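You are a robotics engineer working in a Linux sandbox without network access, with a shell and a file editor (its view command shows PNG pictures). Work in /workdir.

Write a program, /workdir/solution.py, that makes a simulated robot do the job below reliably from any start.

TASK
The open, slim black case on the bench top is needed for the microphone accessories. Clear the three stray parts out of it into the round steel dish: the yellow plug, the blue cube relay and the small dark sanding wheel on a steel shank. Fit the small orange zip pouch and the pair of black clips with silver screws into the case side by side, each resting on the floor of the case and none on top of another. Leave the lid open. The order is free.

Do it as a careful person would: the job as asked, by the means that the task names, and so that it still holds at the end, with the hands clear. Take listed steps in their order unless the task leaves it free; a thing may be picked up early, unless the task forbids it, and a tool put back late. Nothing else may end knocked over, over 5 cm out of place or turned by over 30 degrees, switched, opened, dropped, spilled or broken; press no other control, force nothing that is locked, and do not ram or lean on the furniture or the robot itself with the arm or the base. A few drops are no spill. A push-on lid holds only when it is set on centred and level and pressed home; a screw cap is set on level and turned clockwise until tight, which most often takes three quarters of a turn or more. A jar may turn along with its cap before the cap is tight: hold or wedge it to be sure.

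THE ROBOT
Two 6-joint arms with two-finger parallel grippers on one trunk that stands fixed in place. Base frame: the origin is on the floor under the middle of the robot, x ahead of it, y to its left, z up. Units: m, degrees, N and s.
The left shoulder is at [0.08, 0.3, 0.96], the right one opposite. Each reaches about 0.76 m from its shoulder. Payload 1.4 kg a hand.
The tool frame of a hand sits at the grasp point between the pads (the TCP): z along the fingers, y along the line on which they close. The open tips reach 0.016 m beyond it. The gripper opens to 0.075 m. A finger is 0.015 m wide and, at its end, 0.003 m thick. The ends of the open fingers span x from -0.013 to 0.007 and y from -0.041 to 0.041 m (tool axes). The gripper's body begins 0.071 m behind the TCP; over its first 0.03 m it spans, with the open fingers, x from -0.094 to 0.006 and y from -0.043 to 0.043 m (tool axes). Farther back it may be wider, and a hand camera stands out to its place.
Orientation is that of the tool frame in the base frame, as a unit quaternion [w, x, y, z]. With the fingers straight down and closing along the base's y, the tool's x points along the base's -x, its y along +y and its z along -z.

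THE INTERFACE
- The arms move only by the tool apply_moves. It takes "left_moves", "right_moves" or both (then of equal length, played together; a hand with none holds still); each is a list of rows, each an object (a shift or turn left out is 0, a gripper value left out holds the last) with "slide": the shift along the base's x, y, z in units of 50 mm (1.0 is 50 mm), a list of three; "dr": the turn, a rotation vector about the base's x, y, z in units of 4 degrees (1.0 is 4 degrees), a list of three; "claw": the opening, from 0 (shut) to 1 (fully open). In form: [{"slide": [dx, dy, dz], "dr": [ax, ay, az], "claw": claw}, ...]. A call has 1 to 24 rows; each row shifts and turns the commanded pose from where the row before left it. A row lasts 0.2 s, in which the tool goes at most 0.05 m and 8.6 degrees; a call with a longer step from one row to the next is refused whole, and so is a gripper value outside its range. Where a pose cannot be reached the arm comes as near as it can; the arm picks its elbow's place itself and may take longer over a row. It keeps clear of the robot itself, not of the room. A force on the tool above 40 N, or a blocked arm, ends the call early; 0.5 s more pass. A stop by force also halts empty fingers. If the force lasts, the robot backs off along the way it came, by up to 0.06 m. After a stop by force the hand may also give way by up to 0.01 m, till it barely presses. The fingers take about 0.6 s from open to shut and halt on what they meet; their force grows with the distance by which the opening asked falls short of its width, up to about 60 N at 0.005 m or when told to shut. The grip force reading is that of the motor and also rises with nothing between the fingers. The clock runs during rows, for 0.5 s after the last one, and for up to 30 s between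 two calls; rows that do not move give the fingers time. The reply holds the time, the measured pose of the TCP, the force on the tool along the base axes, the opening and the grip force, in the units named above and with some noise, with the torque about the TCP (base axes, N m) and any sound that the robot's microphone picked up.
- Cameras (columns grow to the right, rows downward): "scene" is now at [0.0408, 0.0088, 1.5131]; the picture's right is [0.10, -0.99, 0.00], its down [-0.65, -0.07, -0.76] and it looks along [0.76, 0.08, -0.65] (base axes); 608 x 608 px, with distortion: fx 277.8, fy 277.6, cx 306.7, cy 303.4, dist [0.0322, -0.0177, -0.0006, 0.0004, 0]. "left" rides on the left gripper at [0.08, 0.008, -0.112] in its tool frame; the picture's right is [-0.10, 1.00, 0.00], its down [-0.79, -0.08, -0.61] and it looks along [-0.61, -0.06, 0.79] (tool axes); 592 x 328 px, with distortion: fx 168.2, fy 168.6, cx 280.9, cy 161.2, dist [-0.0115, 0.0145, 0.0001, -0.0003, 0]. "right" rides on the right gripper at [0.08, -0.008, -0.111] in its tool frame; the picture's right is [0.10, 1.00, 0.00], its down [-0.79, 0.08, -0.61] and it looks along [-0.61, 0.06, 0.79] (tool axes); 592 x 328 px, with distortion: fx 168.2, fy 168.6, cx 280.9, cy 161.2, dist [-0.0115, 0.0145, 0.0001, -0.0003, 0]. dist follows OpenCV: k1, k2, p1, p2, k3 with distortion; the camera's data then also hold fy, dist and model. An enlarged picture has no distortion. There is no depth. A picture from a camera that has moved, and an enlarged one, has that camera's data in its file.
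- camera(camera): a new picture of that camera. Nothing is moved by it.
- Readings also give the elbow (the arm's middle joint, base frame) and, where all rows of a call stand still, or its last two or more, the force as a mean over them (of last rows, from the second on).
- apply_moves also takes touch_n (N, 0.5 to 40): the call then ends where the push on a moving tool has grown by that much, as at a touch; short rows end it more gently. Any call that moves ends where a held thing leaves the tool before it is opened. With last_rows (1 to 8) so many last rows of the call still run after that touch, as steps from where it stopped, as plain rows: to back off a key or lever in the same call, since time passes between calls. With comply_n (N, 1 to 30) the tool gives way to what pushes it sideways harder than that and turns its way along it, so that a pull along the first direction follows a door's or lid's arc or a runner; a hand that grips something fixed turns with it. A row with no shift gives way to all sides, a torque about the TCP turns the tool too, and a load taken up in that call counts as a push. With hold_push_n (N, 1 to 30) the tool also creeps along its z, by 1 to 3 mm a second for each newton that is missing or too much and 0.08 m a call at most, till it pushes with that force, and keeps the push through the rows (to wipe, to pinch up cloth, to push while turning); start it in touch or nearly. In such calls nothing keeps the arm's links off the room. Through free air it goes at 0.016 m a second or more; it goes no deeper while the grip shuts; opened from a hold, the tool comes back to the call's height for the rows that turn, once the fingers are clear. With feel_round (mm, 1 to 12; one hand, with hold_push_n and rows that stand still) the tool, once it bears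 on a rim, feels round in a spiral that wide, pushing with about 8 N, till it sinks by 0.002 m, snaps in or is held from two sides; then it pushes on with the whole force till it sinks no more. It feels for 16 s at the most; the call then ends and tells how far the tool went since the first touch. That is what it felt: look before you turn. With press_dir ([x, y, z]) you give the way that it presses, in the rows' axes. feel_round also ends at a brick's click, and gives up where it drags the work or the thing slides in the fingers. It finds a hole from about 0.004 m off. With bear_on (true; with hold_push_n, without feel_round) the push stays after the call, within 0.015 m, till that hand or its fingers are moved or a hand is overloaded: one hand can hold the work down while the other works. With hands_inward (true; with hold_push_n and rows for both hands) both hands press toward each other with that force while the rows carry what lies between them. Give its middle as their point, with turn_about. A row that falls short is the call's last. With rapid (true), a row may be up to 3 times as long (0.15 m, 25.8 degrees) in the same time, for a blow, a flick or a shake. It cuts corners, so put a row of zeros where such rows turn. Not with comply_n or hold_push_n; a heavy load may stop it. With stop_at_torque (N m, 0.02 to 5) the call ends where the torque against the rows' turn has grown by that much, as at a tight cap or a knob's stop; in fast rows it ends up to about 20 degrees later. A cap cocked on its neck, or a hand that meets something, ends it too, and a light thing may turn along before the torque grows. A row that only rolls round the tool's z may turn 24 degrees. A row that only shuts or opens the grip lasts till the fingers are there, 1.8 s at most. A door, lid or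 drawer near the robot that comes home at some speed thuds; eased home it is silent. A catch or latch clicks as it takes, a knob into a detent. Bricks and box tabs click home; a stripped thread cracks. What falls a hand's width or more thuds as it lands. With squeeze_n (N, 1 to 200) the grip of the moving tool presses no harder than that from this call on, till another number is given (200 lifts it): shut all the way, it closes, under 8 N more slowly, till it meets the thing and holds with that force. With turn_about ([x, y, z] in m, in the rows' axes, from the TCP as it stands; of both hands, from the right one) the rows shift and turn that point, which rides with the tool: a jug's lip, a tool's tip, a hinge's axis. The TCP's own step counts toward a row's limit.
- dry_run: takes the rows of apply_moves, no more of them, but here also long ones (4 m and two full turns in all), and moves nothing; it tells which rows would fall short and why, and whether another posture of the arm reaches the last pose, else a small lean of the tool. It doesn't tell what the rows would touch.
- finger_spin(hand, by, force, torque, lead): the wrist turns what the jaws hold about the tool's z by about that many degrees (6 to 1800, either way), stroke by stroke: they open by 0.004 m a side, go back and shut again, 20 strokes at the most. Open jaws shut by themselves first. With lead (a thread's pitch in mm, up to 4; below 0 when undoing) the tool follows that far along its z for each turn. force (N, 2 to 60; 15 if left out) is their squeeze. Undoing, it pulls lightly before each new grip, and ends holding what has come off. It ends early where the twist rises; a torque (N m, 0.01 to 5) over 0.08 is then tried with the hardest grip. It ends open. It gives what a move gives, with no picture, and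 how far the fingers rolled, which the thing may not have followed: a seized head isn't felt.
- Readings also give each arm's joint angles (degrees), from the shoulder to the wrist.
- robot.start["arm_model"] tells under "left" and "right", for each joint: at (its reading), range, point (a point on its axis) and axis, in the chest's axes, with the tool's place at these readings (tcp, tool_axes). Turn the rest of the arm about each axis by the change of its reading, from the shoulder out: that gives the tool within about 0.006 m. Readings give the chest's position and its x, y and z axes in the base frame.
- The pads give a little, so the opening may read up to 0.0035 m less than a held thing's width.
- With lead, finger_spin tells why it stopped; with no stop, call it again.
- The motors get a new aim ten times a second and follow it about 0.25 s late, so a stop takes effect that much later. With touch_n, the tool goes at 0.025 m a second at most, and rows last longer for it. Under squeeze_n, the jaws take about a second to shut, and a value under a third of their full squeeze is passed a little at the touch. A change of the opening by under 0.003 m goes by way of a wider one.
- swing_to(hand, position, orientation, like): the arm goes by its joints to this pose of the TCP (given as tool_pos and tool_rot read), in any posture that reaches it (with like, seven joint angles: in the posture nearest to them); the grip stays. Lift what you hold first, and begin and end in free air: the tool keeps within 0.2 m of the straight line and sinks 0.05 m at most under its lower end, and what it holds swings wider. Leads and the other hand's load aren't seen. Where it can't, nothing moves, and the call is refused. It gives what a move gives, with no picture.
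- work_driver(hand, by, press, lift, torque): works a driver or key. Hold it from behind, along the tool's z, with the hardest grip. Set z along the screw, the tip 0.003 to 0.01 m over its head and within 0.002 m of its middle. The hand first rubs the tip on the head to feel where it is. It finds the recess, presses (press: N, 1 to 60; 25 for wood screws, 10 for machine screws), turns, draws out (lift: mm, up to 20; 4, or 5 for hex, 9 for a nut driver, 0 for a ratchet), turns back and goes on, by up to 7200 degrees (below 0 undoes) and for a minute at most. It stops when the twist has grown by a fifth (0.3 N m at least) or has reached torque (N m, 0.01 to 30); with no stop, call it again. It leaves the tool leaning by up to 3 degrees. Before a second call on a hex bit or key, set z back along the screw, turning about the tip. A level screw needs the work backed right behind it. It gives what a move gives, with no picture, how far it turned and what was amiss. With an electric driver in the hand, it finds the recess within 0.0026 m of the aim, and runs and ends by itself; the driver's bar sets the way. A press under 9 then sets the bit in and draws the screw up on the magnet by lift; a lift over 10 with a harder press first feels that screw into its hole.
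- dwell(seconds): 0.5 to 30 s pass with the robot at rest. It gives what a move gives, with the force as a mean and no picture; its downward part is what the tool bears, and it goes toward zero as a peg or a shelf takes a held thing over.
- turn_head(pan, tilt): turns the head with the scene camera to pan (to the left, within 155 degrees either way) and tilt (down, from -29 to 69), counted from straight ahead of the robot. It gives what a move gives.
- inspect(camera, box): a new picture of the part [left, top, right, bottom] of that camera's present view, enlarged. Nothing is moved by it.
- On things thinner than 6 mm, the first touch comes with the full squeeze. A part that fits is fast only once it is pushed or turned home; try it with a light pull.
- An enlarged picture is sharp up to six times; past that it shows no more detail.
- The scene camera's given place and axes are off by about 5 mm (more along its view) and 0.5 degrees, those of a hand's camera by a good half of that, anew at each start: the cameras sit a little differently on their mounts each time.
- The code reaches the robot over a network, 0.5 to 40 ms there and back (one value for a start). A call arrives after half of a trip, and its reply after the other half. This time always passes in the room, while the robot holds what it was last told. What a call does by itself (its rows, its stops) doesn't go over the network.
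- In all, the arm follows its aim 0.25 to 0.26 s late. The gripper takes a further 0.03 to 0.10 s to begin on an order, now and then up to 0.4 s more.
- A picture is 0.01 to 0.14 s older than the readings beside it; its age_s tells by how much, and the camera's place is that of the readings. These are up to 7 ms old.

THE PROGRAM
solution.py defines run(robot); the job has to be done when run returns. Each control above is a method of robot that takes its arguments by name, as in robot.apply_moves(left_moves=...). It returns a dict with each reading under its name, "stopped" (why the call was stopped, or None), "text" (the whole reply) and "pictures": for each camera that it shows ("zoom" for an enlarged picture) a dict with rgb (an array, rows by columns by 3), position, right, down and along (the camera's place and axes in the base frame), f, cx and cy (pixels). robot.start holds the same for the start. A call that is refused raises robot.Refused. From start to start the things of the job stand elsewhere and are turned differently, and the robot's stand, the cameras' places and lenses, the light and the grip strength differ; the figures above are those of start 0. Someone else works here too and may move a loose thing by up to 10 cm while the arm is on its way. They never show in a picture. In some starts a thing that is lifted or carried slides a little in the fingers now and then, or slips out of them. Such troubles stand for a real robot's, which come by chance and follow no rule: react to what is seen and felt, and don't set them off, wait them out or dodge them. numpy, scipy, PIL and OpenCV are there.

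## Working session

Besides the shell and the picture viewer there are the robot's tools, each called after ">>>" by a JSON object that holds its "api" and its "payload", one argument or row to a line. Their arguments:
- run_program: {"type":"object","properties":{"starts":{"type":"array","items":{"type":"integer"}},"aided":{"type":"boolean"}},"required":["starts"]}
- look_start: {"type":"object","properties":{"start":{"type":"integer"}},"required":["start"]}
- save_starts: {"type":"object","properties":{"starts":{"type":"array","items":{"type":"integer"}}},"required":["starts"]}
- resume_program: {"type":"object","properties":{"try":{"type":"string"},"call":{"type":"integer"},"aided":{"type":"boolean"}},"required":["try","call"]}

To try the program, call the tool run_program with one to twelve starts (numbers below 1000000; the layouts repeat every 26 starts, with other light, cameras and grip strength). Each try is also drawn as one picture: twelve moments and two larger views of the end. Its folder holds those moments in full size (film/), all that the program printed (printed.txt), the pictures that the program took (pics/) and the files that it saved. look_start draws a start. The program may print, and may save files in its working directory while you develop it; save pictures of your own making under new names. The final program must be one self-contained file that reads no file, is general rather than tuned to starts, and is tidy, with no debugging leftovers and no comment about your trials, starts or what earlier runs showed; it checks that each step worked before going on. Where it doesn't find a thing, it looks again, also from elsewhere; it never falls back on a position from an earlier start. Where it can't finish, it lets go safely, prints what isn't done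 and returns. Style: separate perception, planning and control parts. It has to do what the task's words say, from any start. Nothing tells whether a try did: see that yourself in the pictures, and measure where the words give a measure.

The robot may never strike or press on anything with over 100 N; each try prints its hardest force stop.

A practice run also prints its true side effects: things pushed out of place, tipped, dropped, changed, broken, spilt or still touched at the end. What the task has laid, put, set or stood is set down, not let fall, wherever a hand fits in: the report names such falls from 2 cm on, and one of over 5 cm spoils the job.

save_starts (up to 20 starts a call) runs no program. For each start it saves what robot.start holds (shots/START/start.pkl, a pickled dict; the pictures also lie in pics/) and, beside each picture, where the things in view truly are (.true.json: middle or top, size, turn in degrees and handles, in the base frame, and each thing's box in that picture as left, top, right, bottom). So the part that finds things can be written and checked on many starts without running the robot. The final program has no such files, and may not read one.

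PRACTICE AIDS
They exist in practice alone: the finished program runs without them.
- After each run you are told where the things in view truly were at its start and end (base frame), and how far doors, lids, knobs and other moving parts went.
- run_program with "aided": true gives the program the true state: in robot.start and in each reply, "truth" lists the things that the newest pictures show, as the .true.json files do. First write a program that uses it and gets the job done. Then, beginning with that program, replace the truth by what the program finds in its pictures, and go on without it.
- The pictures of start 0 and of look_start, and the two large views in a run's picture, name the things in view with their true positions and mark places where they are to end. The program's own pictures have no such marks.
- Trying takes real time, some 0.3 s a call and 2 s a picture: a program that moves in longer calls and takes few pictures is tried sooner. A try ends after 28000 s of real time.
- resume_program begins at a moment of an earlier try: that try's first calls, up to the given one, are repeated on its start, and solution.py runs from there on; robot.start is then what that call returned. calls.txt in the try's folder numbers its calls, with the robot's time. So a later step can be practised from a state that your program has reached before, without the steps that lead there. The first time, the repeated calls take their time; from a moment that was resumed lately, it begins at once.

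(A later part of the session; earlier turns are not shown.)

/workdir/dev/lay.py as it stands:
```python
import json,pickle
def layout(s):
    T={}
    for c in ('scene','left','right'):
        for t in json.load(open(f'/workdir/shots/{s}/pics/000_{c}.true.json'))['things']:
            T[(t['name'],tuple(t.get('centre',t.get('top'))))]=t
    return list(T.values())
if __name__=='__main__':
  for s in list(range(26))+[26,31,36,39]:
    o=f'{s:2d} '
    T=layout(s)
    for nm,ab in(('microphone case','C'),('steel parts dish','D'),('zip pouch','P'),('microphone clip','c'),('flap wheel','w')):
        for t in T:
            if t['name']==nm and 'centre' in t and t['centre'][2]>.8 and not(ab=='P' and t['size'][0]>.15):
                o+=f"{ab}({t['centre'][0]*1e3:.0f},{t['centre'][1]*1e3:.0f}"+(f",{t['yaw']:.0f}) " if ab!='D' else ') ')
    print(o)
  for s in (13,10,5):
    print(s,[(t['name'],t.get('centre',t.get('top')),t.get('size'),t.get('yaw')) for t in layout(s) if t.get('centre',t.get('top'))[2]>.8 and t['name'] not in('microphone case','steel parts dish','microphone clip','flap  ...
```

```bash
cd /workdir && cat src/75_steps.py src/80_control.py
```

```text
# ======================================================================================
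# Planning: what to do next
# ======================================================================================

LID_OPEN = 85  # a lid that stands at less has been knocked


def lies_well(room, thing):
    """Whether the thing is where it has to end; in the case it must rest on nothing but the floor."""
    if thing.support != thing.kind.goal:
        return False
    earlier = replace(room, things=room.things[:room.things.index(thing)]).adding(room.vessel("case"))
    return thing.support == "dish" or earlier.sideways_distance(
        carry(thing.pose, thing.kind.skin)).min() > -0.002


def first_of(options):
    return next(filter(None, options), None)


def paths_of_case(start, end):
    """Ways to slide from one pose to another: straight, or with a turn on the spot in between."""
    if abs(step_between(start, end)[5]) < SLIGHT_TURN:
        yield line_between(start, end)
    front, back = sorted((start[:3, 3], end[:3, 3]), key=lambda position: position[0])
    for pivot in ((front[0], back[1], 0), front, back):
        stops = start, make_pose(pivot, start[:3, :3]), make_pose(pivot, end[:3, :3]), end
        yield np.concatenate([line_between(a, b) for a, b in itertools.pairwise(stops)
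                              if displacement(a, b) > 1e-4])


def fence(kind, poses):
    """Points around a thing on the bench, low down and somewhat higher than it is."""
    rings = [carry(poses, kind.outline) * [1, 1, 0] + height * UP for height in (0.01, 0.04)]
    return np.concatenate(rings, axis=-2)


def gap_to(case, path, thing):
    """For each pose on its path, how near the case comes to the thing."""
    points = carry(inverse(path), fence(thing.kind, thing.pose))
    return body_distance(replace(case, pose=make_pose()), points, 0.0).min(axis=1)


class Planner:
    """Chooses the next transfer. It may go by way of the bench, to change the grip or the hand.
    If the hands cannot work in the case where it stands, it is drawn nearer or turned for a while."""

    EASY = 7.0      # a transfer up to this cost is taken without a search for a better one
    AWKWARD = 9.0   # a grip beyond this cost is a reason to move the case
    DETOUR = 3.0    # the cost of laying a thing on the bench in between
    MOST_MOVES = 3  # after so many moves a thing makes no more detours
    OVERHANG = 0.03  # so far may an end of the case stand out over the bench's edge

    def __init__(self, movers, room, eye, rng):
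        self.movers, self.room, self.eye, self.rng = movers, room, eye, rng

    def next_transfer(self, home):
        """`home` is where the case stood before it was slid, or None."""
        def undone(*kinds):
            return [thing for kind in kinds for thing in room.parts()
                    if thing.kind is kind and not lies_well(room, thing)]

        def options():
            yield self.open_lid()
            if strays or room.missing() or undone(POUCH, CLIP):
                if self.lid_in_the_way(room) or max(self.stray_costs(room), default=0) > self.AWKWARD:
                    yield self.move_case()
                    yield self.push_case_back()
            yield self.best_transfer(strays)
            if any(thing.support == "case" for thing in strays):
                yield self.move_case(at_any_rate=True)
            if not (room.missing() and self.lid_in_the_way(room)):
                yield self.best_transfer(undone(POUCH))
                yield self.best_transfer(undone(CLIP))
                if undone(POUCH, CLIP):
                    yield self.make_room()
            yield self.best_transfer(fallen_in)
            yield self.slide_home(home)

        room = self.room
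        strays = undone(RELAY, WHEEL, PLUG)
        fallen_in = [thing for thing in room.parts() if lies_well(room, thing) and not thing.moves]
        return first_of(options())

    def transfer_to(self, room, thing, places):
        return cheapest(plan_transfer(mover, room, thing, find_grips(mover, room, thing), places,
                                      self.rng) for mover in self.movers)

    def goal_places(self, room, thing):
        return find_places(self.movers, room.without(thing), thing, thing.kind.goal, self.rng)

    def best_transfer(self, things):
        """The first easy transfer of one of the things toward its goal, or else the cheapest."""
        transfers = []
        for thing in things:
            transfers.append(self.transfer_to(self.room, thing, self.goal_places(self.room, thing)))
            if cost_of(transfers[-1]) < self.EASY * (1 + 1.5 * thing.moves):
                return transfers[-1]
        for thing in things:
            transfers.append(self.by_the_bench(thing, self.room))
            if cost_of(transfers[-1]) < self.EASY + self.DETOUR:
                break
        return cheapest(transfers)

    def bench_places(self, room, thing):
        """Roomy places near the front of the bench."""
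        yaws = self.rng.uniform(0, 360, 8000)
        spots = self.rng.uniform([BENCH_EDGE + 0.025, -0.3, 0], [BENCH_EDGE + 0.13, 0.5, 0], (8000, 3))
        poses = make_pose(spots + UP * thing.kind.depth(thing.rest), turn("z", yaws) @ thing.rest)
        fences = fence(thing.kind, poses)
        to_edge = fences[..., 0].min(axis=1) - BENCH_EDGE - (0.02 if thing.kind is WHEEL else 0.0)
        clearance = np.min([room.without(thing).sideways_distance(fences).min(axis=1), to_edge,
                            room.clutter.distance(fences).min(axis=1) - Clutter.OVERHANG], axis=0)
        carried = sum(length(spots - each.position) for each in (thing, room.vessel(thing.kind.goal)))
        costs = short_of(clearance, 0.03, 0.015) + 3 * (carried - carried.min())
        roomy = np.flatnonzero(clearance > 0.017)[:1500]
        return Places("bench", poses[roomy], costs[roomy])

    def by_the_bench(self, thing, later, keep_free=()):
        """A transfer to a place on the bench from which, in the later room, it gets to its goal."""
        if thing.moves >= self.MOST_MOVES:
            return None
        goals = self.goal_places(later, thing)
        places = self.bench_places(self.room.adding(*keep_free), thing)
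        costs = places.costs + self.DETOUR * (1 + 2 * thing.moves) + np.min(
            [onward_costs(mover, later.without(thing), thing, places.poses, goals, self.rng)
             for mover in self.movers], axis=0)
        good = costs < costs.min(initial=np.inf) + 6
        return self.transfer_to(self.room, thing, Places("bench", places.poses[good], costs[good]))

    def make_room(self):
        """Takes a thing out of the case again, as the others cannot be laid beside it."""
        return cheapest(self.by_the_bench(thing, self.room) for thing in self.room.parts("case"))

    def another_release(self, transfer):
        """A new end for a transfer whose thing is in the hand; at worst it is put back."""
        mover = next(mover for mover in self.movers if mover.side == transfer.side)
        thing = transfer.thing
        options = [self.bench_places(self.room, thing)]
        if transfer.laid.support != "bench":
            options.insert(0, self.goal_places(self.room, thing))
        for places in options:
            other = plan_transfer(mover, self.room, thing, [transfer.grip], places, self.rng)
            if other:
                return other
        return replace(transfer, release=transfer.grip.stop, laid=replace(thing, score=0.0))

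    def stray_costs(self, room):
        """For each stray part in the case, the cost of its best grip if it lay there alone."""
        bare = room.without(*room.parts())
        return [min((grip.stop.cost for mover in self.movers
                     for grip in find_grips(mover, bare.adding(thing), thing)), default=30.0)
                for thing in room.parts("case") if thing.kind.goal != "case"]

    def lid_in_the_way(self, room):
        floor = spots_on("case", room.vessel("case"), 0.012) + 0.012 * UP
        return room.in_sight(self.eye, floor).mean() < 0.8

    def clear_paths(self, pose, gap):
        """The paths to a pose on which the case keeps this gap to the dish and to the clutter."""
        def is_clear(path):
            outlines = carry(path, case.kind.outline)
            gaps = np.column_stack([clutter.distance(outlines).min(axis=1), gap_to(case, path, dish)])
            return ((gaps > np.minimum(gaps[0] - 0.004, gap)).all()
                    and (gap == 0 or clutter.known(outlines).all()))

        (case, dish), clutter = map(self.room.vessel, VESSELS), self.room.clutter
        return list(filter(is_clear, paths_of_case(case.pose, pose)))

    def in_the_way(self, path):
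        return [thing for thing in self.room.parts("bench")
                if gap_to(self.room.vessel("case"), path[2:], thing).min() < 0.01]

    def slide_along(self, path):
        room = self.room.without(*self.in_the_way(path))
        return cheapest(plan_slide(mover, room, path) for mover in self.movers)

    def first_step_of(self, slide):
        """The slide itself, or else a transfer of a thing that lies in its way or that would be
        hard to get at afterwards."""
        in_the_way = self.in_the_way(slide.path)
        later = self.room.without(*in_the_way, *self.room.parts("case")).with_case_at(slide.path[-1])
        swept = [replace(slide.thing, pose=pose) for pose in slide.path[::-2]]
        for thing in sorted(self.room.parts("bench"), key=lambda thing: -thing.kind.radius):
            if thing in in_the_way or not thing.moves and 2 * self.EASY < cost_of(
                    self.transfer_to(later, thing, self.goal_places(later, thing))):
                clearing = self.by_the_bench(thing, later, swept)
                if clearing:
                    return clearing
        return None if in_the_way else slide

    def paths_nearer(self, angle, share):
        """Paths that turn the case by this angle and take it this share of the way to the front."""
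        case = self.room.vessel("case")
        for aside in (0, -0.02, 0.02, -0.04, 0.04, -0.06, 0.06, -0.08):
            turned = nudged(case.pose, (0, aside, 0, 0, 0, np.radians(angle)))
            ahead = min(carry(turned, CASE.solids[0].corners)[:, 0].min() + self.OVERHANG,
                        turned[0, 3] - 0.085) - BENCH_EDGE
            pose = shifted(turned, (-share * ahead, 0, 0))
            if displacement(case.pose, pose) > 0.02 and not self.lid_in_the_way(
                    self.room.with_case_at(pose)):
                yield from self.clear_paths(pose, 0.012)[:1]

    def move_case(self, at_any_rate=False):
        """A step toward a pose of the case in which its inside is easier to get at."""
        def hardship(room):
            return sum(cost + 10 * (cost > self.AWKWARD - 2) for cost in self.stray_costs(room))

        def effort(slide):
            return (hardship(self.room.with_case_at(slide.laid.pose)) + slide.cost / 2
                    + 25 * displacement(case.pose, slide.laid.pose)
                    + self.DETOUR * len(self.in_the_way(slide.path)))

        case, hidden = self.room.vessel("case"), self.lid_in_the_way(self.room)
        if case.moves >= self.MOST_MOVES:
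            return None
        moves = (combinations((-90, -75, -60, 75, 90, 105), (1, 0.7)) if hidden
                 else combinations([0], (1, 0.8, 0.6, 0.35)))
        slides = [self.slide_along(path) for move in moves
                  for path in itertools.islice(self.paths_nearer(*move), 3)]
        efforts = {slide: effort(slide) for slide in slides if slide}
        now = np.inf if hidden or at_any_rate else hardship(self.room)
        note("   nearer", round(now, 1), len(efforts), sorted(round(e, 1) for e in efforts.values())[:4])  #dev
        return first_of(self.first_step_of(slide) for slide in sorted(efforts, key=efforts.get)[:5]
                        if efforts[slide] < now)

    def push_case_back(self):
        """Frees things that lie too close in front of the lid to be taken."""
        case = self.room.vessel("case")
        if case.moves or not self.lid_in_the_way(self.room):
            return None
        shifts = combinations((0.05, 0.03), (0, -0.02, 0.02), [0])
        return first_of(self.slide_along(path) for shift in shifts
                        for path in self.clear_paths(shifted(case.pose, shift), 0.006)[:1])

    def open_lid(self):
        case = self.room.vessel("case")
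        if case.kind.lid_angle >= LID_OPEN or case.moves >= 3 * self.MOST_MOVES:
            return None
        return cheapest(plan_opening(mover, self.room) for mover in self.movers)

    def slide_home(self, home):
        """A step that takes the case back to where it stood."""
        def slides(gap):
            for x, y, angle in combinations((-0.004, -0.014), (0, -0.012, 0.012), (0, -12, 12)):
                pose = nudged(home, (x, y, 0, 0, 0, np.radians(angle)))
                paths = self.clear_paths(pose, gap) if displacement(pose, home) < 0.6 * away else []
                slide = paths and self.slide_along(paths[0])
                if slide:
                    slide.release.cost += displacement(pose, home) / 0.01
                    yield slide

        case = self.room.vessel("case")
        away = 0.0 if home is None else displacement(case.pose, home)
        if away < 0.03 or case.moves >= 2 * self.MOST_MOVES:
            return None
        best = (cheapest(slides(gap)) for gap in (0.012, 0.006, 0.0))
        return first_of(self.first_step_of(slide) for slide in best if slide)


# ======================================================================================
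# Control
# ======================================================================================

ROWS_A_CALL = 24
ROW_UNITS = np.repeat([0.05, np.radians(4.0)], 3)
STILL = {"slide": [0.0] * 3, "dr": [0.0] * 3}


class Setback(Exception):
    """A step has not worked; the job goes on with a new look at the bench."""


class Head:
    """The scene camera, which looks at the bench from one fixed pose."""

    def __init__(self, robot):
        self.robot = robot
        robot.turn_head(pan=3, tilt=48)
        self.lens = View(robot.start["pictures"]["scene"])
        self.lift = 0.0  # so much higher over the bench does it stand than it is said to

    def look(self, arms=()):
        """An enlarged view of the bench, in which these arms count as hiding what they cover."""
        tiles = []
        for left in (-0.66, -0.07):
            box = np.array([[left, -0.34], [left + 0.6, 0.26]]) * self.lens.focal + self.lens.centre
            reply = self.robot.inspect(camera="scene", box=box.ravel().astype(int).tolist())
            tiles.append(View(reply["pictures"]["zoom"]))
        view = tiles[0]
        view.join(tiles[1])
        view.pose = shifted(view.pose, self.lift * UP)
        view.hidden = ((view.on_level(view.all_rays)[..., 0] < BENCH_EDGE)
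                       | view.cover(*[piece for arm in arms for piece in arm.bulk()]))
        keep("head", np.packbits(view.hidden))  #dev
        return view


class Arm:
    """One arm with its gripper and camera. It is told true poses and makes up for its errors."""

    def __init__(self, robot, side):
        self.robot, self.side, self.reply = robot, side, robot.start
        self.command = read_pose(robot.start, side)
        self.given_mount = inverse(self.command) @ View(robot.start["pictures"][side]).pose
        self.mount = self.given_mount
        self.errors = ArmErrors(side)
        self.squeezing = False
        self.mirror = np.array([1, 1, 1, 1, 1, 1] if side == "left" else [-1, 1, 1, 1, -1, -1])

    @property
    def pose(self):
        return self.errors.actual(read_pose(self.reply, self.side))

    @property
    def aim(self):
        return self.errors.actual(self.command)

    @property
    def opening(self):
        return self.reply[self.side + "_opening"]

    @property
    def mover(self):
        return Mover(self.side, self.errors.stand(), self.opening)

    def posture(self, joints):
        """The pose at these angles of the left arm, or at their mirror image for the right."""
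        return self.mover.poses(self.mirror * np.array(joints, float))

    def play(self, rows, **options):
        """Runs rows and keeps track of the commanded pose, from which the next rows will count."""
        try:
            self.reply = self.robot.apply_moves(**{self.side + "_moves": rows}, **options)
        except self.robot.Refused as refusal:
            raise Setback(f"a move of the {self.side} arm was refused") from refusal
        read = read_pose(self.reply, self.side)
        short = re.search(r"out of reach.*?row (\d+).*short by ([\d.]+) m and ([\d.]+) deg",
                          self.reply["text"])
        done, metres, degrees = map(float, short.groups()) if short else (len(rows), 0.0, 0.0)
        for row in rows[:int(done)]:
            self.command = nudged(self.command, ROW_UNITS * (row["slide"] + row["dr"]))
        lag = step_between(self.command, read).reshape(2, 3)
        lost = np.minimum([metres, np.radians(degrees)] / (length(lag) + 1e-9), 1.0)
        if short or self.reply["stopped"] or (length(lag) > [0.02, 0.08]).any(): note("STOP", length(lag) * [1e3, 57], self.reply["stopped"], short and short.group(0)[-60:])  #dev
        self.command = nudged(self.command, (lost[:, None] * lag).ravel())
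        if self.reply["stopped"]:
            self.command = read
        if self.reply["stopped"] or done < len(rows) or metres > 0.01:
            raise Setback(f"the {self.side} arm stopped short")

    def check_command(self):
        """At rest in free air the arm is near its command; if not, the count has gone astray."""
        read = read_pose(self.reply, self.side)
        if (length(step_between(self.command, read).reshape(2, 3)) > [0.009, np.radians(2.0)]).any():
            note("RESYNC", step_between(self.command, read) * np.repeat([1e3, 57], 3))  #dev
            self.command = read

    def send(self, commands):
        """Runs through these poses, which are given as the arm would read them."""
        rows = []
        for before, command in itertools.pairwise([self.command, *commands]):
            slide, spin = (step_between(before, command) / ROW_UNITS).reshape(2, 3)
            count = int(max(length(slide) / 0.95, length(spin) / 2.1)) + 1
            rows += [{"slide": (slide / count).tolist(), "dr": (spin / count).tolist()}] * count
        for first in range(0, len(rows), ROWS_A_CALL):
            self.play(rows[first:first + ROWS_A_CALL])

    def follow(self, way, stride=2):
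        self.send([self.errors.reading(pose) for pose in way[::-stride][::-1]])

    def move_straight(self, pose, pace=0.008):
        self.follow(line_between(self.pose, pose, pace)[1:], stride=1)

    def settle(self, pose, aside=0.0012, height=0.0015):
        """Shifts the command until the soft arm is this near to the pose, or bears on something.
        Returns how far from the pose it has come to rest."""
        aim = self.errors.reading(pose)
        for _ in range(5):
            miss = pose[:3, 3] - self.pose[:3, 3]
            off_level = np.abs(miss[2] - 0.0005) > height
            bent = length(step_between(self.command, read_pose(self.reply, self.side))[3:])
            if bent > np.radians(1.7) or (length(miss[:2]) < aside and not off_level):
                break
            lead = self.command[:3, 3] - aim[:3, 3] + miss * [0.9, 0.9, 0.6 * off_level]
            self.send([shifted(aim, np.clip(lead, [-0.008, -0.008, -0.011], [0.008, 0.008, 0.013]))])
        note("   settle", _, "miss", (pose - self.pose)[:3, 3] * 1e3, "lead", (self.command - aim)[:3, 3] * 1e3, "bent", np.degrees(bent).round(1), "elbow", arm_joints(self.side, aim)[2].round())  #dev
        return length(pose[:3, 3] - self.pose[:3, 3])

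    def drag(self, way):
        """Follows a way slowly, overshoots by as much as the load holds the arm back, and eases off."""
        self.follow(np.concatenate([line_between(*pair, 0.006)[1:]
                                    for pair in itertools.pairwise(way)]), stride=1)
        aim, lead = self.command, np.zeros(3)
        for _ in range(3):
            miss = (way[-1] - self.pose)[:3, 3] * [1, 1, 0]
            if length(miss) < 0.004:
                break
            lead = np.clip(lead + 0.8 * miss, -0.025, 0.025)
            self.send(line_between(self.command, shifted(aim, lead), 0.004))
        self.send([shifted(aim, (self.pose - way[-1])[:3, 3] * [1, 1, 0])])

    def open_to(self, width):
        self.play([dict(STILL, claw=float(min(width / FULL_OPENING, 1.0)))])
        self.squeezing = False

    def shut(self, squeeze):
        self.squeezing = True
        for _ in range(2):
            with suppress(Setback):
                return self.play([dict(STILL, claw=0.0)], squeeze_n=squeeze)

    def holds(self, width):
        note("   opening", round(self.opening * 1e3, 1), "of", width * 1e3, self.reply[self.side + "_grasp_force"])  #dev
        return max(width - 0.011, 0.003) < self.opening < width + 0.006

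    def measure_mount(self):
        """By what step the camera sits off its given pose, as one look at the fingers tells."""
        x, y = View(self.robot.start["pictures"][self.side]).centre.astype(int).tolist()
        reply = self.robot.inspect(camera=self.side, box=[x - 70, y - 50, x + 70, y + 28])
        view = View(reply["pictures"]["zoom"])
        view.pose = self.given_mount
        return find_fingers([view], self.opening)

    def look(self, pattern, load=()):
        """A view from the hand at its true pose. Each look teaches the arm more of its errors."""
        view = View(self.robot.camera(camera=self.side)["pictures"][self.side])
        read = view.pose @ inverse(self.given_mount)
        reach = 34 if len(self.errors.postures) < 3 else 12
        fix = pattern.locate(view, self.errors.actual(read), self.mount, reach)
        note("   fix", None if fix is None else (step_between(self.errors.actual(read), fix[0])[:3] * 1e3, np.sqrt(np.diag(fix[1]))[:3] * 1e3))  #dev
        if fix:
            self.errors.learn(read, *fix)
        tool = self.errors.actual(read)
        view.pose = tool @ self.mount
        view.hidden = grown(view.cover(*[carry(tool, piece)
                                         for piece in [*hand_pieces(self.opening), *load]]), 3)
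        keep("hand", view.pose, np.packbits(view.hidden))  #dev
        return view

    def look_closer(self, view, points):
        """An enlarged view of the part of a view that shows these points."""
        pixels = view.project(points)
        box = np.clip([pixels.min(axis=0) - 35, pixels.max(axis=0) + 35], 0, view.size[::-1])
        reply = self.robot.inspect(camera=self.side, box=box.ravel().astype(int).tolist())
        closer = View(reply["pictures"]["zoom"])
        closer.pose = view.pose
        closer.hidden = view.sample(~view.hidden, carry(view.pose, closer.all_rays)) < 0.99
        keep("hand", closer.pose, np.packbits(closer.hidden))  #dev
        return closer

    def bulk(self):
        """Convex pieces that hold the whole arm, with room to spare."""
        mover, cube = self.mover, combinations(*[(-1, 1)] * 3)
        joints = carry(mover.stand, arm_chain(self.side, mover.joints(self.pose))[1])
        hand = [*hand_pieces(self.opening), block((0.22, 0.07, 0.07), (0.012, 0, -0.122))]
        return [(points[:, None] + spare * cube).reshape(-1, 3) for points, spare in
                [(joints[k:k + 2], 0.055) for k in range(4)]
                + [(carry(self.pose, piece), 0.012) for piece in hand]]
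```

```bash
cd /workdir && sed -n 95,140p runs/019_start8/notes.txt | cut -c1-260
```

```text
[206]    clear sanding wheel 0.69 0.52 dish [-0.2  1.2]
[206] SCENE pouch:b(516,291,92)0.63 wheel:d(578,-158,-82)0.69
[206] PLAN  plug>bench(491,-38) l 6.7+4.5 [b-5 t40 w26|b-3 t39]
[209]    settle 1 miss [ 0.5  0.1 -0. ] lead [ 2.3 -6.1 -0. ] bent 0.4 elbow 88.0
[210]    fix None
[214]    settle 1 miss [-4.6  0.1 -9.2] lead [-2.4 -3.4 -5.7] bent 2.2 elbow 90.0
[214] SETBACK the fingers do not get to the yellow plug
[218]    clear orange pouch 0.63 0.63 bench [-0.1  1.4]
[218]    clear yellow plug 0.51 0.51 bench [ 0.2 -2.5]
[218] SCENE pouch:b(516,292,91)0.63 plug:b(538,153,-16)0.51
[218] PLAN  plug>bench(511,-19) l 3.3+5.1 [b10 t10 w44|b-8 t8]
[221]    settle 1 miss [-1.   1.1 -7. ] lead [-0.2 -6.3  0. ] bent 0.6 elbow 48.0
[222]    fix (([ 1.7, -2.8,  4.2]), ([0.9, 1.3, 1.7]))
[230]    settle 4 miss [-0.7  0.4 -2.9] lead [ -5.8  -3.5 -10.6] bent 1.3 elbow 58.0
[231]    opening 47.5 of 44.0 27.1
[232] STOP [33.7  5.8] None None
[232]    opening 45.6 of 44.0 26.2
[233]    SOUND heard thud, thud
[234]    settle 0 miss [-6.  -8.8 14.4] lead [ 0. -0. -0.] bent 2.3 elbow 30.0
[235]    fix (([-0.4,  0.2, -0.3]), ([0.3, 0.4, 0.8]))
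[237]    again black clip [((0.0), 17)] 0.03 115
[238] STOP [24.8  4. ] None None
[238]    settle 0 miss [ 19.1  -4.  -17.4] lead [-0.  0.  2.] bent 4.0 elbow 33.0
[239] STOP [24.1  2.8] None None
[239] SETBACK the yellow plug does not get down
[239]    opening 43.7 of 44.0 25.1
[240] STOP [23.4  5.9] None None
[241] STOP [25.6  4.9] None None
[241]    settle 0 miss [16.8 -7.4 17.4] lead [ 0. -0.  0.] bent 5.0 elbow 37.0
[242]    fix None
[244]    again black clip [((0.02), 9)] 0.59 25
[244] SETBACK the black clip has moved
[244]    opening 43.7 of 44.0 27.6
[246] STOP [20.1  2.9] None None
[246]    settle 0 miss [ 0.9 -7.4 18.1] lead [ 0. -0.  0.] bent 3.0 elbow 32.0
[247]    fix (([-1. , -1.6, -1.2]), ([0.2, 0.3, 0.7]))
[249]    again black clip [((0.0), 11)] 0.07 94
[250] STOP [31.8  6.7] None None
[250]    settle 0 miss [30.5 -5.  -8.9] lead [-0.  0.  2.] bent 6.8 elbow 42.0
[251] SETBACK the yellow plug does not get down
[251]    opening 43.4 of 44.0 26.9
[253] STOP [23.8  5.1] None None
[253]    settle 0 miss [14.3 -8.3 16.8] lead [-0. -0. -0.] bent 5.1 elbow 30.0
[254]    fix (([-5.9,  5.4,  1.4]), ([8.2, 6.9, 4.2]))
[257] STOP [26.1  1.9] None None
[257]    settle 0 miss [  0.4  -8.1 -27. ] lead [-0.  0.  2.] bent 1.9 elbow 36.0
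```

```bash
cd /workdir && ls runs/019_start8/pics | sed -n '1,400p' | grep png | awk -F_ '$1>=215 && $1<=250' | tr '\n' ' '; sed -n '225,236p' runs/019_start8/calls.txt | cut -c1-300; cat dev/common.py; cat dev/hook.py
```

```text
223_right.png 224_zoom.png 225_zoom.png 233_zoom.png 234_zoom.png 239_left.png 240_zoom.png 241_zoom.png 246_zoom.png 247_zoom.png 225 422.0 s apply_moves
226 422.7 s apply_moves
227 423.4 s apply_moves
228 424.1 s apply_moves
229 424.8 s apply_moves
230 425.5 s apply_moves
231 431.0 s apply_moves
232 433.2 s apply_moves
233 438.8 s apply_moves
234 441.3 s apply_moves
235 441.3 s camera
236 441.6 s inspect
import glob,pickle,sys,time,os
_src=''.join(open(f).read() for f in sorted(glob.glob('/workdir/src/*.py')))+open('/workdir/dev/hook.py').read()
open('/workdir/dev/_all.py','w').write(_src)
exec(compile(_src,'/workdir/dev/_all.py','exec'))
np.set_printoptions(suppress=True,linewidth=220,precision=2)
NAMES={'flap wheel':WHEEL,'steel parts dish':DISH,'relay':RELAY,'power connector':PLUG,'zip pouch':POUCH,'microphone case':CASE,'microphone clip':CLIP}
def truth_things(tr):
    o=[]
    for t in tr:
        k=NAMES.get(t['name'])
        if k is None or 'centre' not in t or t['centre'][2]<0.8 or (k is POUCH and t['size'][0]>0.15): continue
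        p=np.array(t['centre'])-BENCH_ORIGIN
        if k in(CASE,DISH): p[2]=0
        o.append(Thing(k,make_pose(p,turn('z',t['yaw']))))
    return o
def load5(s):
    L=pickle.load(open(f'/workdir/runs/005_start{s}/log.pkl','rb'))
    Zs=[r for n,k,r in L if n=='inspect' and k['camera']=='scene']
    v=View(Zs[0]['pictures']['zoom']);v.join(View(Zs[1]['pictures']['zoom']))
    tr=L[0][2]['truth']
    return L,v,truth_things(tr)
S5=[3,5,10,11,12,13,15,20,21,22,24,25]
def show(v,things,scale=1,g=.55,box=None):
    x0,y0,x1,y1=box or (0,0,v.size[1],v.size[0])
    M=np.array([[scale,0,-x0*scale],[0,scale,-y0*scale]],float)
    im=cv2.warpAffine((255*(v.rgb[...,::-1]/255.)**g).astype(np.uint8),M,(int((x1-x0)*scale),int((y1-y0)*scale)),flags=cv2.INTER_CUBIC)
    for t in things:
        for c in [s.corners for s in t.kind.solids]+t.kind.extras:
            h=cv2.convexHull(((v.project(carry(t.pose,c))-[x0,y0])*scale*16).astype(np.int32));cv2.polylines(im,[h],True,(0,255,0),1,cv2.LINE_AA,4)
    return im
def grid(ims,cols):
    h=max(i.shape[0] for i in ims);w=max(i.shape[1] for i in ims)
    ims=[np.pad(i,((0,h-i.shape[0]),(0,w-i.shape[1]),(0,0))) for i in ims];ims+=[ims[0]*0]*(-len(ims)%cols)
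    return np.vstack([np.hstack(ims[i:i+cols]) for i in range(0,len(ims),cols)])
sys.path.insert(0,'/workdir/dev')
from lay import layout
class FakeClutter:
    def __init__(s,dy): s.dy=dy
    def known(s,P): return np.ones(P.shape[:-1],bool) if s.c is None else local(s.c,P)[...,1]<.128
    def distance(s,P):
        Q=P;P=P*[1,1,0]-[0,s.dy,0]
        return slab_distance(np.minimum(np.minimum(box_distance(P,(.718,.56,0),(.132,.195,1)),box_distance(P,(.86,-.115,0),(.11,.135,1))),box_distance(P,(.565,.56,0),(.021,.1,1))),Q[...,2]-np.interp(Q[...,0],*Clutter.HEIGHTS))
def ideal(s):
    Lo=layout(s%26);T=truth_things(Lo);S=Scene()
    c=[t for t in T if t.kind is CASE][0];S.things=[c,[t for t in T if t.kind is DISH][0]]
    S.things+=[Thing(k,c.pose@make_pose((x,-.025,.014+z)),'case') for k,x,z in((RELAY,.01,.013),(WHEEL,.077,.011),(PLUG,-.045,.007))]+sorted([t for t in T if t.kind in(POUCH,CLIP)],key=lambda t:t.kind is CLIP)
    S.clutter=FakeClutter([t['centre'][1] for t in Lo if t['name']=='borescope case right catch'][0]-.488);S.clutter.c=c.pose.copy() if abs(heading(c.pose))<45 else None;return S

KINDS={k.name:k for k in NAMES.values()}|{'black case':CASE,'steel dish':DISH}
def unplain(x): return Thing(KINDS[x[0]],x[1],x[2],x[3])
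def loadlog(run): return pickle.load(open(sorted(glob.glob(f'/workdir/runs/{run}/log.pkl' if '_' in run else f'/workdir/runs/*_start{run}/log.pkl'))[-1],'rb'))
def replay(run):
    """yields (call index, what, views, things, truth)"""
    L=loadlog(run);i=-1;zs=[];scene=[];vs=[];truth=None
    for n,k,r in L:
        if n!='keep':
            i+=1
            if n=='inspect' and k['camera']=='scene': zs.append(r['pictures']['zoom'])
            elif n=='inspect': pic=r['pictures']['zoom']
            elif n=='camera': pic=r['pictures'][k['camera']]
        elif k[0] in('head','hand'):
            if k[0]=='head': v=View(zs[-2]);v.join(View(zs[-1]))
            else: v=View(pic);v.pose=k[1]
            v.hidden=np.unpackbits(k[-1])[:v.size[0]*v.size[1]].reshape(v.size)>0;vs=vs[-1:]+[v];yield i,k[0],vs,scene
        elif k[0]=='scene': scene=[unplain(x) for x in k[1:]];yield i,'scene',vs,scene
        elif k[0]=='check':
            sc=[unplain(x) for x in k[2:]]
            for t in sc: t.target=k[1] is not None and np.allclose(t.pose,k[1][1])
            yield i,'check',vs,sc
def label(im,t): cv2.putText(im,str(t),(4,16),0,.55,(0,255,255),1,cv2.LINE_AA);return im
def real(s):
    """first head view of run 005 with ideal strays"""
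    L,v,T=load5(s);v.hidden=v.on_level(v.all_rays)[...,0]<BENCH_EDGE
    _,v.pose,_,_,th,P=pickle.load(open(f'/workdir/dev/sc/sc{s}.pkl','rb'));S=Scene([unplain(x) for x in th]);c=S.things[0]
    S.clutter.learn(v,S.things)
    if S.missing(): S.things+=[Thing(k,c.pose@make_pose((x,-.025,.014+z)),'case') for k,x,z in((RELAY,.01,.013),(WHEEL,.077,.011),(PLUG,-.045,.007))]
    return S
EYE=np.array([.05,0,.67])


# ---- development hooks
import pickle, time, traceback
PREV = []; LOG = []; LINES = []; T0 = [0.0]; TRUTH = [None]
np.set_printoptions(suppress=True, precision=1, linewidth=250)
def note(*a): LINES.append(f"[{sum(e[0] != 'keep' for e in LOG) - 1}] " + " ".join(str(x) for x in a).replace("array", "").replace("np.float64", "").replace("np.float32", ""))
def plain(x): return (x.kind.name, x.pose.copy(), x.support, x.score) if isinstance(x, Thing) else x
def keep(*a): LOG.append(("keep", [plain(x) for x in a], None))
def desc(t):
    f = lambda P: f"b{np.degrees(np.arcsin(P[2,1])):.0f} t{np.degrees(np.arccos(min(1,-P[2,2]))):.0f}"
    return f"{t.thing.kind.name[-5:]}>{t.laid.support}({t.laid.position[0]*1e3:.0f},{t.laid.position[1]*1e3:.0f}) {t.side[0]} {t.grip.stop.cost:.1f}+{t.release.cost:.1f} [{f(t.grip.stop.pose)} w{t.grip.hold.width*1e3:.0f}|{f(t.release.pose)}]"
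def report(scene):
    keep("scene", *scene.things)
    now = [f"{t.kind.name[-5:].strip()}:{t.support[0]}({t.position[0]*1e3:.0f},{t.position[1]*1e3:.0f},{heading(t.pose):.0f}{'' if t.pose[2,2] > .9 else 'U'}){t.score:.2f}" for t in scene.things]
    new = [x for x in now if x not in PREV] + ["MISSING " + k.name for k in scene.missing()]; PREV[:] = now
    if new: note("SCENE", *new)
class Logged:
    def __init__(s, r): s._r = r; s.start = r.start; s.Refused = r.Refused; LOG.append(("start", {}, r.start))
    def __getattr__(s, n):
        def f(**k):
            r = getattr(s._r, n)(**k); LOG.append((n, k, r))
            for key in r:
                if "sound" in key or "hear" in key: note("   SOUND", key, r[key])
            return r
        return f
_run = run
def run(robot):
    LOG.clear(); LINES.clear(); t = time.process_time(); w = time.time()
    import signal
    def late(*a): raise TimeoutError("watchdog")
    with suppress(Exception): signal.signal(signal.SIGVTALRM, late); signal.setitimer(signal.ITIMER_VIRTUAL, 1200)
    try: _run(Logged(robot))
    except Exception: note(traceback.format_exc()); print("CRASH", traceback.format_exc()[-600:])
    finally:
        note("cpu", round(time.process_time() - t), "wall", round(time.time() - w), "MB", __import__("resource").getrusage(0).ru_maxrss >> 10)
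        open("notes.txt", "w").write("\n".join(LINES) + "\n"); pickle.dump(LOG, open("log.pkl", "wb"))
def _setback(self, *a): Exception.__init__(self, *a); note("SETBACK", *a)
Setback.__init__ = _setback
```

```bash
cd /workdir && cat src/20_shapes.py src/25_arm.py
```

```text
# ======================================================================================
# The shapes of the things
# ======================================================================================

class Solid:
    """A convex piece of one material."""

    def __init__(self, material, corners):
        hull = ConvexHull(corners)
        self.material = material
        self.corners = np.asarray(corners, float)[hull.vertices]
        self.faces = np.unique(hull.equations.round(6), axis=0)

    def hit(self, eye, rays):
        """How far along each ray the solid begins; infinite where the ray misses it."""
        slope = rays @ self.faces[:, :3].T + 1e-12
        reach = -(self.faces[:, :3] @ eye + self.faces[:, 3]) / slope
        enter = np.where(slope < 0, reach, 0.0).max(axis=1)
        leave = np.where(slope > 0, reach, np.inf).min(axis=1)
        return np.where(enter < leave, enter, np.inf)


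def block(size, centre=(0, 0, 0), corner=0.0, top=None, bottom=None):
    """Corners of a box with rounded upright edges and rounded top and bottom edges."""
    half, points = np.array(size) / 2, []
    for side, radius in ((1, top), (-1, bottom)):
        radius = corner if radius is None else radius
        for sx, sy, around, over in combinations((-1, 1), (-1, 1), np.radians([0, 30, 60, 90]),
                                                 np.radians([0, 45, 90])):
            out = corner - radius * (1 - np.cos(over))
            points.append([sx * (half[0] - corner + out * np.cos(around)),
                           sy * (half[1] - corner + out * np.sin(around)),
                           side * (half[2] - radius * (1 - np.sin(over)))])
    return np.unique(np.round(points, 6), axis=0) + centre


def rod(axis, ends, radii, centre=(0, 0, 0), sides=16):
    """Corners of a round or many-sided rod along the axis 0, 1 or 2."""
    around = (np.arange(sides) + 0.5) * 2 * np.pi / sides
    rings = [np.stack([np.full(sides, end), r * np.cos(around), r * np.sin(around)], axis=1)
             for end, r in zip(ends, np.broadcast_to(radii, 2))]
    return np.roll(np.vstack(rings), axis, axis=1) + centre


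@dataclass(frozen=True)
class Hold:
    """A way to take a thing: at this point, across this axis, where it is this wide."""
    point: tuple
    across: tuple
    width: float
    play: float = 0.0     # so far to either side it may be taken as well
    cost: float = 0.0
    leeway: float = 1.0   # how readily it comes square in fingers that close askew
    floor: float = 0.0    # the fingertips stay this far above its support
    bite: float = 0.02    # and go at most this far beyond the point


@dataclass(eq=False)
class Kind:
    """The shape of a thing, about its own origin, and how it is handled."""
    name: str
    solids: list                                 # what the cameras are to find
    goal: str = ""                               # the support on which it has to end
    holds: list = field(default_factory=list)
    extras: list = field(default_factory=list)   # small pieces that only take up room
    upsets: list = field(default_factory=list)   # how it may lie other than upright
    symmetry: int = 360                          # it looks alike after this turn
    rounding: float = 0.002                      # the radius of its edges
    lid: np.ndarray = None                       # the pose of its lid, if it has one
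    lid_angle: int = 0

    @property
    def rests(self):
        return [np.eye(3)] + self.upsets

    @cached_property
    def corners(self):
        return np.vstack([solid.corners for solid in self.solids] + self.extras)

    @cached_property
    def radius(self):
        return length(self.corners[:, :2]).max()

    @cached_property
    def boxes(self):
        """Centre, half size and edge radius of a box around each piece."""
        pieces = [solid.corners for solid in self.solids] + self.extras
        halves = [np.ptp(piece, axis=0) / 2 for piece in pieces]
        return [(piece.min(axis=0) + half, half, min(self.rounding, half.min()))
                for piece, half in zip(pieces, halves)]

    @cached_property
    def skin(self):
        """Points around the top and the bottom of each piece, to tell what it would run into."""
        points = []
        for centre, half, edge in self.boxes:
            grid = combinations(*[np.linspace(-1, 1, int(h / 0.005) + 2) for h in half[:2]], (-1, 1))
            points.append(centre + (half - 0.2 * edge) * grid[np.abs(grid[:, :2]).max(axis=1) == 1])
        return np.vstack(points)

    @cached_property
    def outline(self):
        """Points around it as seen from above."""
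        ring = self.corners[ConvexHull(self.corners[:, :2]).vertices] * [1, 1, 0]
        return np.vstack([np.linspace(a, b, int(length(b - a) / 0.01) + 1, endpoint=False)
                          for a, b in zip(ring, np.roll(ring, -1, axis=0))])

    def depth(self, rotation):
        """How far the lowest point lies under the origin at these rotations."""
        return -(rotation[..., 2, :] @ self.corners.T).min(axis=-1)


X, Y, Z = (1, 0, 0), (0, 1, 0), (0, 0, 1)
PLUG = Kind(
    "yellow plug", [Solid("yellow", block((0.036, 0.026, 0.014), corner=0.002))], "dish",
    [Hold((0, 0, 0.004), Y, 0.026, 0.005), Hold((0.004, 0, 0.003), X, 0.044, cost=1.0),
     Hold((0, 0, 0), Z, 0.014)],
    extras=[block((0.008, 0.018, 0.006), (0.022, 0, 0))], upsets=[turn("x", 90), turn("y", -90)])
RELAY = Kind(
    "blue relay", [Solid("blue", block((0.028, 0.028, 0.026), corner=0.002))], "dish",
    [Hold((0, 0, 0), X, 0.028), Hold((0, 0, 0), Y, 0.028)],
    extras=[block((0.02, 0.018, 0.009), (0, 0, 0.0175))], symmetry=90)
WHEEL = Kind(
    "sanding wheel", [Solid("grit", rod(0, (-0.007, 0.037), 0.0107, sides=12)),
                      Solid("steel", rod(0, (-0.037, -0.007), 0.003, sides=8))], "dish",
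    [Hold((0.013, 0, 0), Y, 0.022, 0.008, leeway=2.0),
     Hold((0.015, 0, 0), X, 0.044, cost=5.0, leeway=0.6, bite=-0.0035)], rounding=0.009)
POUCH = Kind(
    "orange pouch", [Solid("orange", block((0.1, 0.04, 0.022), corner=0.009))], "case",
    [Hold((0, 0, 0), Y, 0.04, 0.012), Hold((0, 0, 0), Z, 0.022, 0.012)],
    upsets=[turn("x", 90)], symmetry=180, rounding=0.008)
CLIP = Kind(
    "black clip", [Solid("black", block((0.06, 0.026, 0.012), (0, 0, -0.007), 0.0045)),
                   Solid("black", block((0.021, 0.0226, 0.015), (-0.0173, 0, 0.0047), 0.0042)),
                   Solid("steel", rod(2, (0.008, 0.01), 0.0086, (0.0147, 0, 0)))], "case",
    [Hold((-0.002, 0, -0.002), Y, 0.026, 0.01), Hold((-0.017, 0, 0), Z, 0.026),
     Hold((0, 0, -0.003), X, 0.06, cost=3.0)],
    extras=[rod(2, (-0.001, 0.008), 0.0086, (0.0147, 0, 0))],
    upsets=[turn("x", 90), turn("x", -90), turn("x", 180)])

CASE_SIZE = np.array([0.27, 0.125, 0.03])
LID_SIZE = np.array([0.27, 0.125, 0.026])
CASE_CORNER = 0.022
CASE_WALL = 0.009
CASE_FLOOR = 0.014


@cache
def open_case(angle):
    """The case with its lid open by so many degrees. It is held by a wall or by the lid."""
    lid = (make_pose((0, CASE_SIZE[1] / 2, CASE_SIZE[2] + 0.0005), turn("x", -angle))
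           @ make_pose((0, -CASE_SIZE[1] / 2, 0.0135)))
    x, y = (CASE_SIZE[:2] - CASE_WALL) / 2
    holds = [Hold(point, across, CASE_WALL, play, leeway=0.6, floor=CASE_FLOOR)
             for point, across, play in (((x, 0, 0.026), X, 0.02), ((-x, 0, 0.026), X, 0.02),
                                         ((0, -y, 0.026), Y, 0.04))]
    holds += [Hold(tuple(point), tuple(lid[:3, 2]), LID_SIZE[2], cost=3.0, leeway=0.5)
              for point in carry(lid, combinations(np.linspace(-0.08, 0.08, 5), [-0.052], [0]))]
    base = block(CASE_SIZE, (0, 0, CASE_SIZE[2] / 2), CASE_CORNER, 0.003, 0.007)
    cover = carry(lid, block(LID_SIZE, corner=CASE_CORNER, top=0.013, bottom=0.003))
    return Kind("case", [Solid("black", base), Solid("black", cover)], holds=holds, lid=lid,
                lid_angle=angle)


CASE = open_case(100)

DISH_RIM, DISH_FOOT, DISH_HEIGHT, DISH_FLOOR = 0.0746, 0.062, 0.042, 0.017
DISH = Kind("dish", [
    Solid("sheet", rod(2, (DISH_HEIGHT - 0.001, DISH_HEIGHT), DISH_RIM, sides=40))], symmetry=1)

VESSELS = ("case", "dish")
WANTED = {CASE: 1, DISH: 1, PLUG: 1, RELAY: 1, WHEEL: 1, POUCH: 1, CLIP: 2}
LEVEL = {"bench": 0.0, "case": CASE_FLOOR, "dish": DISH_FLOOR}
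FLOOR_GIVE = 0.008  # to fingers and loads, which may touch them, floors count as this much lower


@dataclass(eq=False)
class Thing:
    """One thing, where it lies and what it lies on."""
    kind: Kind
    pose: np.ndarray
    support: str = "bench"  # a floor, or "rim" for any place on a wall or on another thing
    score: float = 0.0      # how well it fits a picture; 0 while it is only expected here
    moves: int = 0          # how often it has been laid down

    @property
    def position(self):
        return self.pose[:3, 3]

    @property
    def rest(self):
        """Its rotation if it were laid on a level floor."""
        return levelled(self.pose[:3, :3])

    @property
    def level(self):
        """The height of what it lies on."""
        return self.position[2] - self.kind.depth(self.rest)


def past_the_wall(kind, points):
    """How far points in the frame of a vessel lie outward of the inner face of its wall."""
    x, y, z = np.moveaxis(points, -1, 0)
    if kind is DISH:
        return np.hypot(x, y) - np.interp(z, (DISH_FLOOR, DISH_HEIGHT), (DISH_FOOT, DISH_RIM - 0.005))
    half = CASE_SIZE / 2 - CASE_CORNER
    return slab_distance(np.abs(x) - half[0], np.abs(y) - half[1]) - CASE_CORNER + CASE_WALL


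def body_distance(thing, points, give=FLOOR_GIVE):
    """Signed distance of points from a thing."""
    points = local(thing.pose, points)
    z = points[..., 2]
    if thing.kind.name == "case":
        past = past_the_wall(thing.kind, points)
        pieces = [slab_distance(np.maximum(past - CASE_WALL, -past), z - CASE_SIZE[2]),
                  slab_distance(past - CASE_WALL, z - CASE_FLOOR + give),
                  box_distance(local(thing.kind.lid, points), (0, 0, 0), LID_SIZE / 2)]
    elif thing.kind is DISH:
        past, outside = past_the_wall(DISH, points), length(points[..., :2]) - DISH_RIM
        pieces = [slab_distance(np.maximum(outside, -past), z - DISH_HEIGHT),
                  slab_distance(outside, z - DISH_FLOOR + give)]
    else:
        pieces = [box_distance(points, centre, half - edge) - edge
                  for centre, half, edge in thing.kind.boxes]
    return np.min(pieces, axis=0)


# ======================================================================================
# The shape of an arm
# ======================================================================================

FEET = {"left": np.array([0.06, 0.3, 0.12]), "right": np.array([0.06, -0.3, 0.12])}
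LINKS = (0.02, 0.264, 0.2523, 0.074)
WRIST_TO_TCP = np.array([0.044, 0.0, 0.1664])
JOINT_LOW = np.array([-80.0, 2.0, 26.0, -65.0, -80.0, -114.0])
JOINT_HIGH = np.array([80.0, 150.0, 140.0, 93.0, 80.0, 114.0])
LINK_RADIUS = 0.05
FULL_OPENING = 0.075
TIP = 0.016
FINGER_BACK = 0.007
FINGER = np.array([  # along the tool's z: the slanted edge's x and the thickness
    (0.016, -0.007, 0.003), (0.008, -0.013, 0.004), (0.0, -0.019, 0.0055),
    (-0.01, -0.028, 0.008), (-0.02, -0.038, 0.011), (-0.03, -0.048, 0.0145),
    (-0.045, -0.067, 0.02), (-0.06, -0.094, 0.025)])
FINGER_OUTLINE = np.array([  # a fingertip as the hand's camera sees it
    (7, 11, -20), (7, 7.2, -10), (7, 5.5, 0), (7, 2.6, 16), (7, 0, 16), (-4.2, 0, 16),
    (-17.8, 0, 0)]) / 1000


def arm_chain(side, joints):
    """The tool's pose, and a point on each joint's axis with that axis, at these angles."""
    swing, raise_, elbow, nod, wave, roll = np.moveaxis(joints, -1, 0)
    plane = turn("z", swing)
    points = [np.broadcast_to(FEET[side], plane.shape[:-1])]
    for size, slope in zip(LINKS, (0 * swing, raise_, raise_ - elbow, raise_ - elbow - nod)):
        link = plane @ turn("y", -slope)
        points.append(points[-1] + size * link[..., 0])
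    tool = link @ turn("z", -wave) @ turn("y", 90) @ turn("z", roll)
    axes = [plane[..., 2], -plane[..., 1], plane[..., 1], plane[..., 1], -link[..., 2],
            tool[..., 2]]
    return (make_pose(points[-1] + tool @ WRIST_TO_TCP, tool),
            np.stack(points + points[-1:], axis=-2), np.stack(axes, axis=-2))


def arm_joints(side, poses):
    """The joint angles for these tool poses; out of reach, the elbow comes out straight."""
    foot, upper, fore, neck = LINKS
    x, y, z = np.moveaxis(poses[..., :3, 3] - poses[..., :3, :3] @ WRIST_TO_TCP - FEET[side], -1, 0)
    swing = np.arctan2(y, x)
    tool = turn("z", -np.degrees(swing)) @ poses[..., :3, :3]
    slope = np.arctan2(tool[..., 0, 2], -tool[..., 2, 2]) - np.pi / 2
    out, up = np.hypot(x, y) - foot - neck * np.cos(slope), z - neck * np.sin(slope)
    elbow = np.arccos(np.clip((out**2 + up**2 - upper**2 - fore**2) / (2 * upper * fore), -1, 1))
    raise_ = np.arctan2(up, out) + np.arctan2(fore * np.sin(elbow), upper + fore * np.cos(elbow))
    wave = np.arcsin(np.clip(-tool[..., 1, 2], -1, 1))
    roll = np.arctan2(tool[..., 1, 0], tool[..., 1, 1])
    return np.degrees(np.stack([swing, raise_, elbow, raise_ - elbow - slope, wave, roll], axis=-1))


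@cache
def finger_points(opening):
    """Points on the outer faces of both fingers and on the edges of their pads."""
    points = []
    for z in (0.016, 0.009, 0.002, -0.006, -0.014, -0.022, -0.031, -0.04, -0.05, -0.06):
        slant, thickness = (np.interp(-z, -FINGER[:, 0], FINGER[:, k]) for k in (1, 2))
        across = np.linspace(slant, FINGER_BACK, int((FINGER_BACK - slant) / 0.022) + 2)
        points += [(x, thickness, z) for x in across]
        points += [(x, 0.0, z) for x in (slant, FINGER_BACK) if z > 0.01 or -0.035 < z < -0.02]
    points = np.array(points) + [0, opening / 2, 0]
    return np.vstack([points, points * [1, -1, 1]])


@cache
def hand_balls(opening):
    """Centres, in the tool's frame, and radii of balls that hold the hand and room around it."""
    fingers = finger_points(opening)
    parts = [(fingers, np.clip(-0.15 * fingers[:, 2] - 0.002, 0.0, 1.0)),
             (combinations(np.linspace(-0.09, 0.002, 5), (-0.04, 0, 0.04), (-0.075, -0.097)), 0.014),
             (combinations([-0.044], [0], (-0.11, -0.14, -0.17)), 0.04),
             (combinations((0.01, 0.035, 0.06), [0], [-0.122]), 0.02),
             (combinations([0.088], [0], [-0.122]), 0.034)]
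    return (np.vstack([centres for centres, _ in parts]),
            np.concatenate([np.broadcast_to(radii, len(centres)) for centres, radii in parts]))


def hand_pieces(opening):
    """Convex pieces, in the tool's frame, that make up the fingers and the gripper's body."""
    fingers = finger_points(opening)
    return [fingers[(side * fingers[:, 1] > 0) & (np.abs(fingers[:, 2] - z) < 0.021)]
            for side in (-1, 1) for z in (-0.003, -0.041)
            ] + [block((0.104, 0.15, 0.13), (-0.044, 0, -0.124))]


def link_balls(side, joints):
    """Centres of balls that hold the forearm and the motors of the wrist."""
    _, points, axes = arm_chain(side, joints)
    elbow, neck, wrist, motor = (*np.moveaxis(points[..., 2:5, :], -2, 0), -axes[..., 4, :])
    return np.stack([neck + part * (elbow - neck) for part in (0.0, 0.25, 0.5, 0.75)]
                    + [wrist + 0.07 * motor, (neck + wrist) / 2 + 0.04 * motor], axis=-2)


def read_pose(reply, side):
    rotation = Rotation.from_quat(np.roll(reply[side + "_tool_rot"], -1)).as_matrix()
    return make_pose(np.array(reply[side + "_tool_pos"]) - BENCH_ORIGIN, rotation)
```

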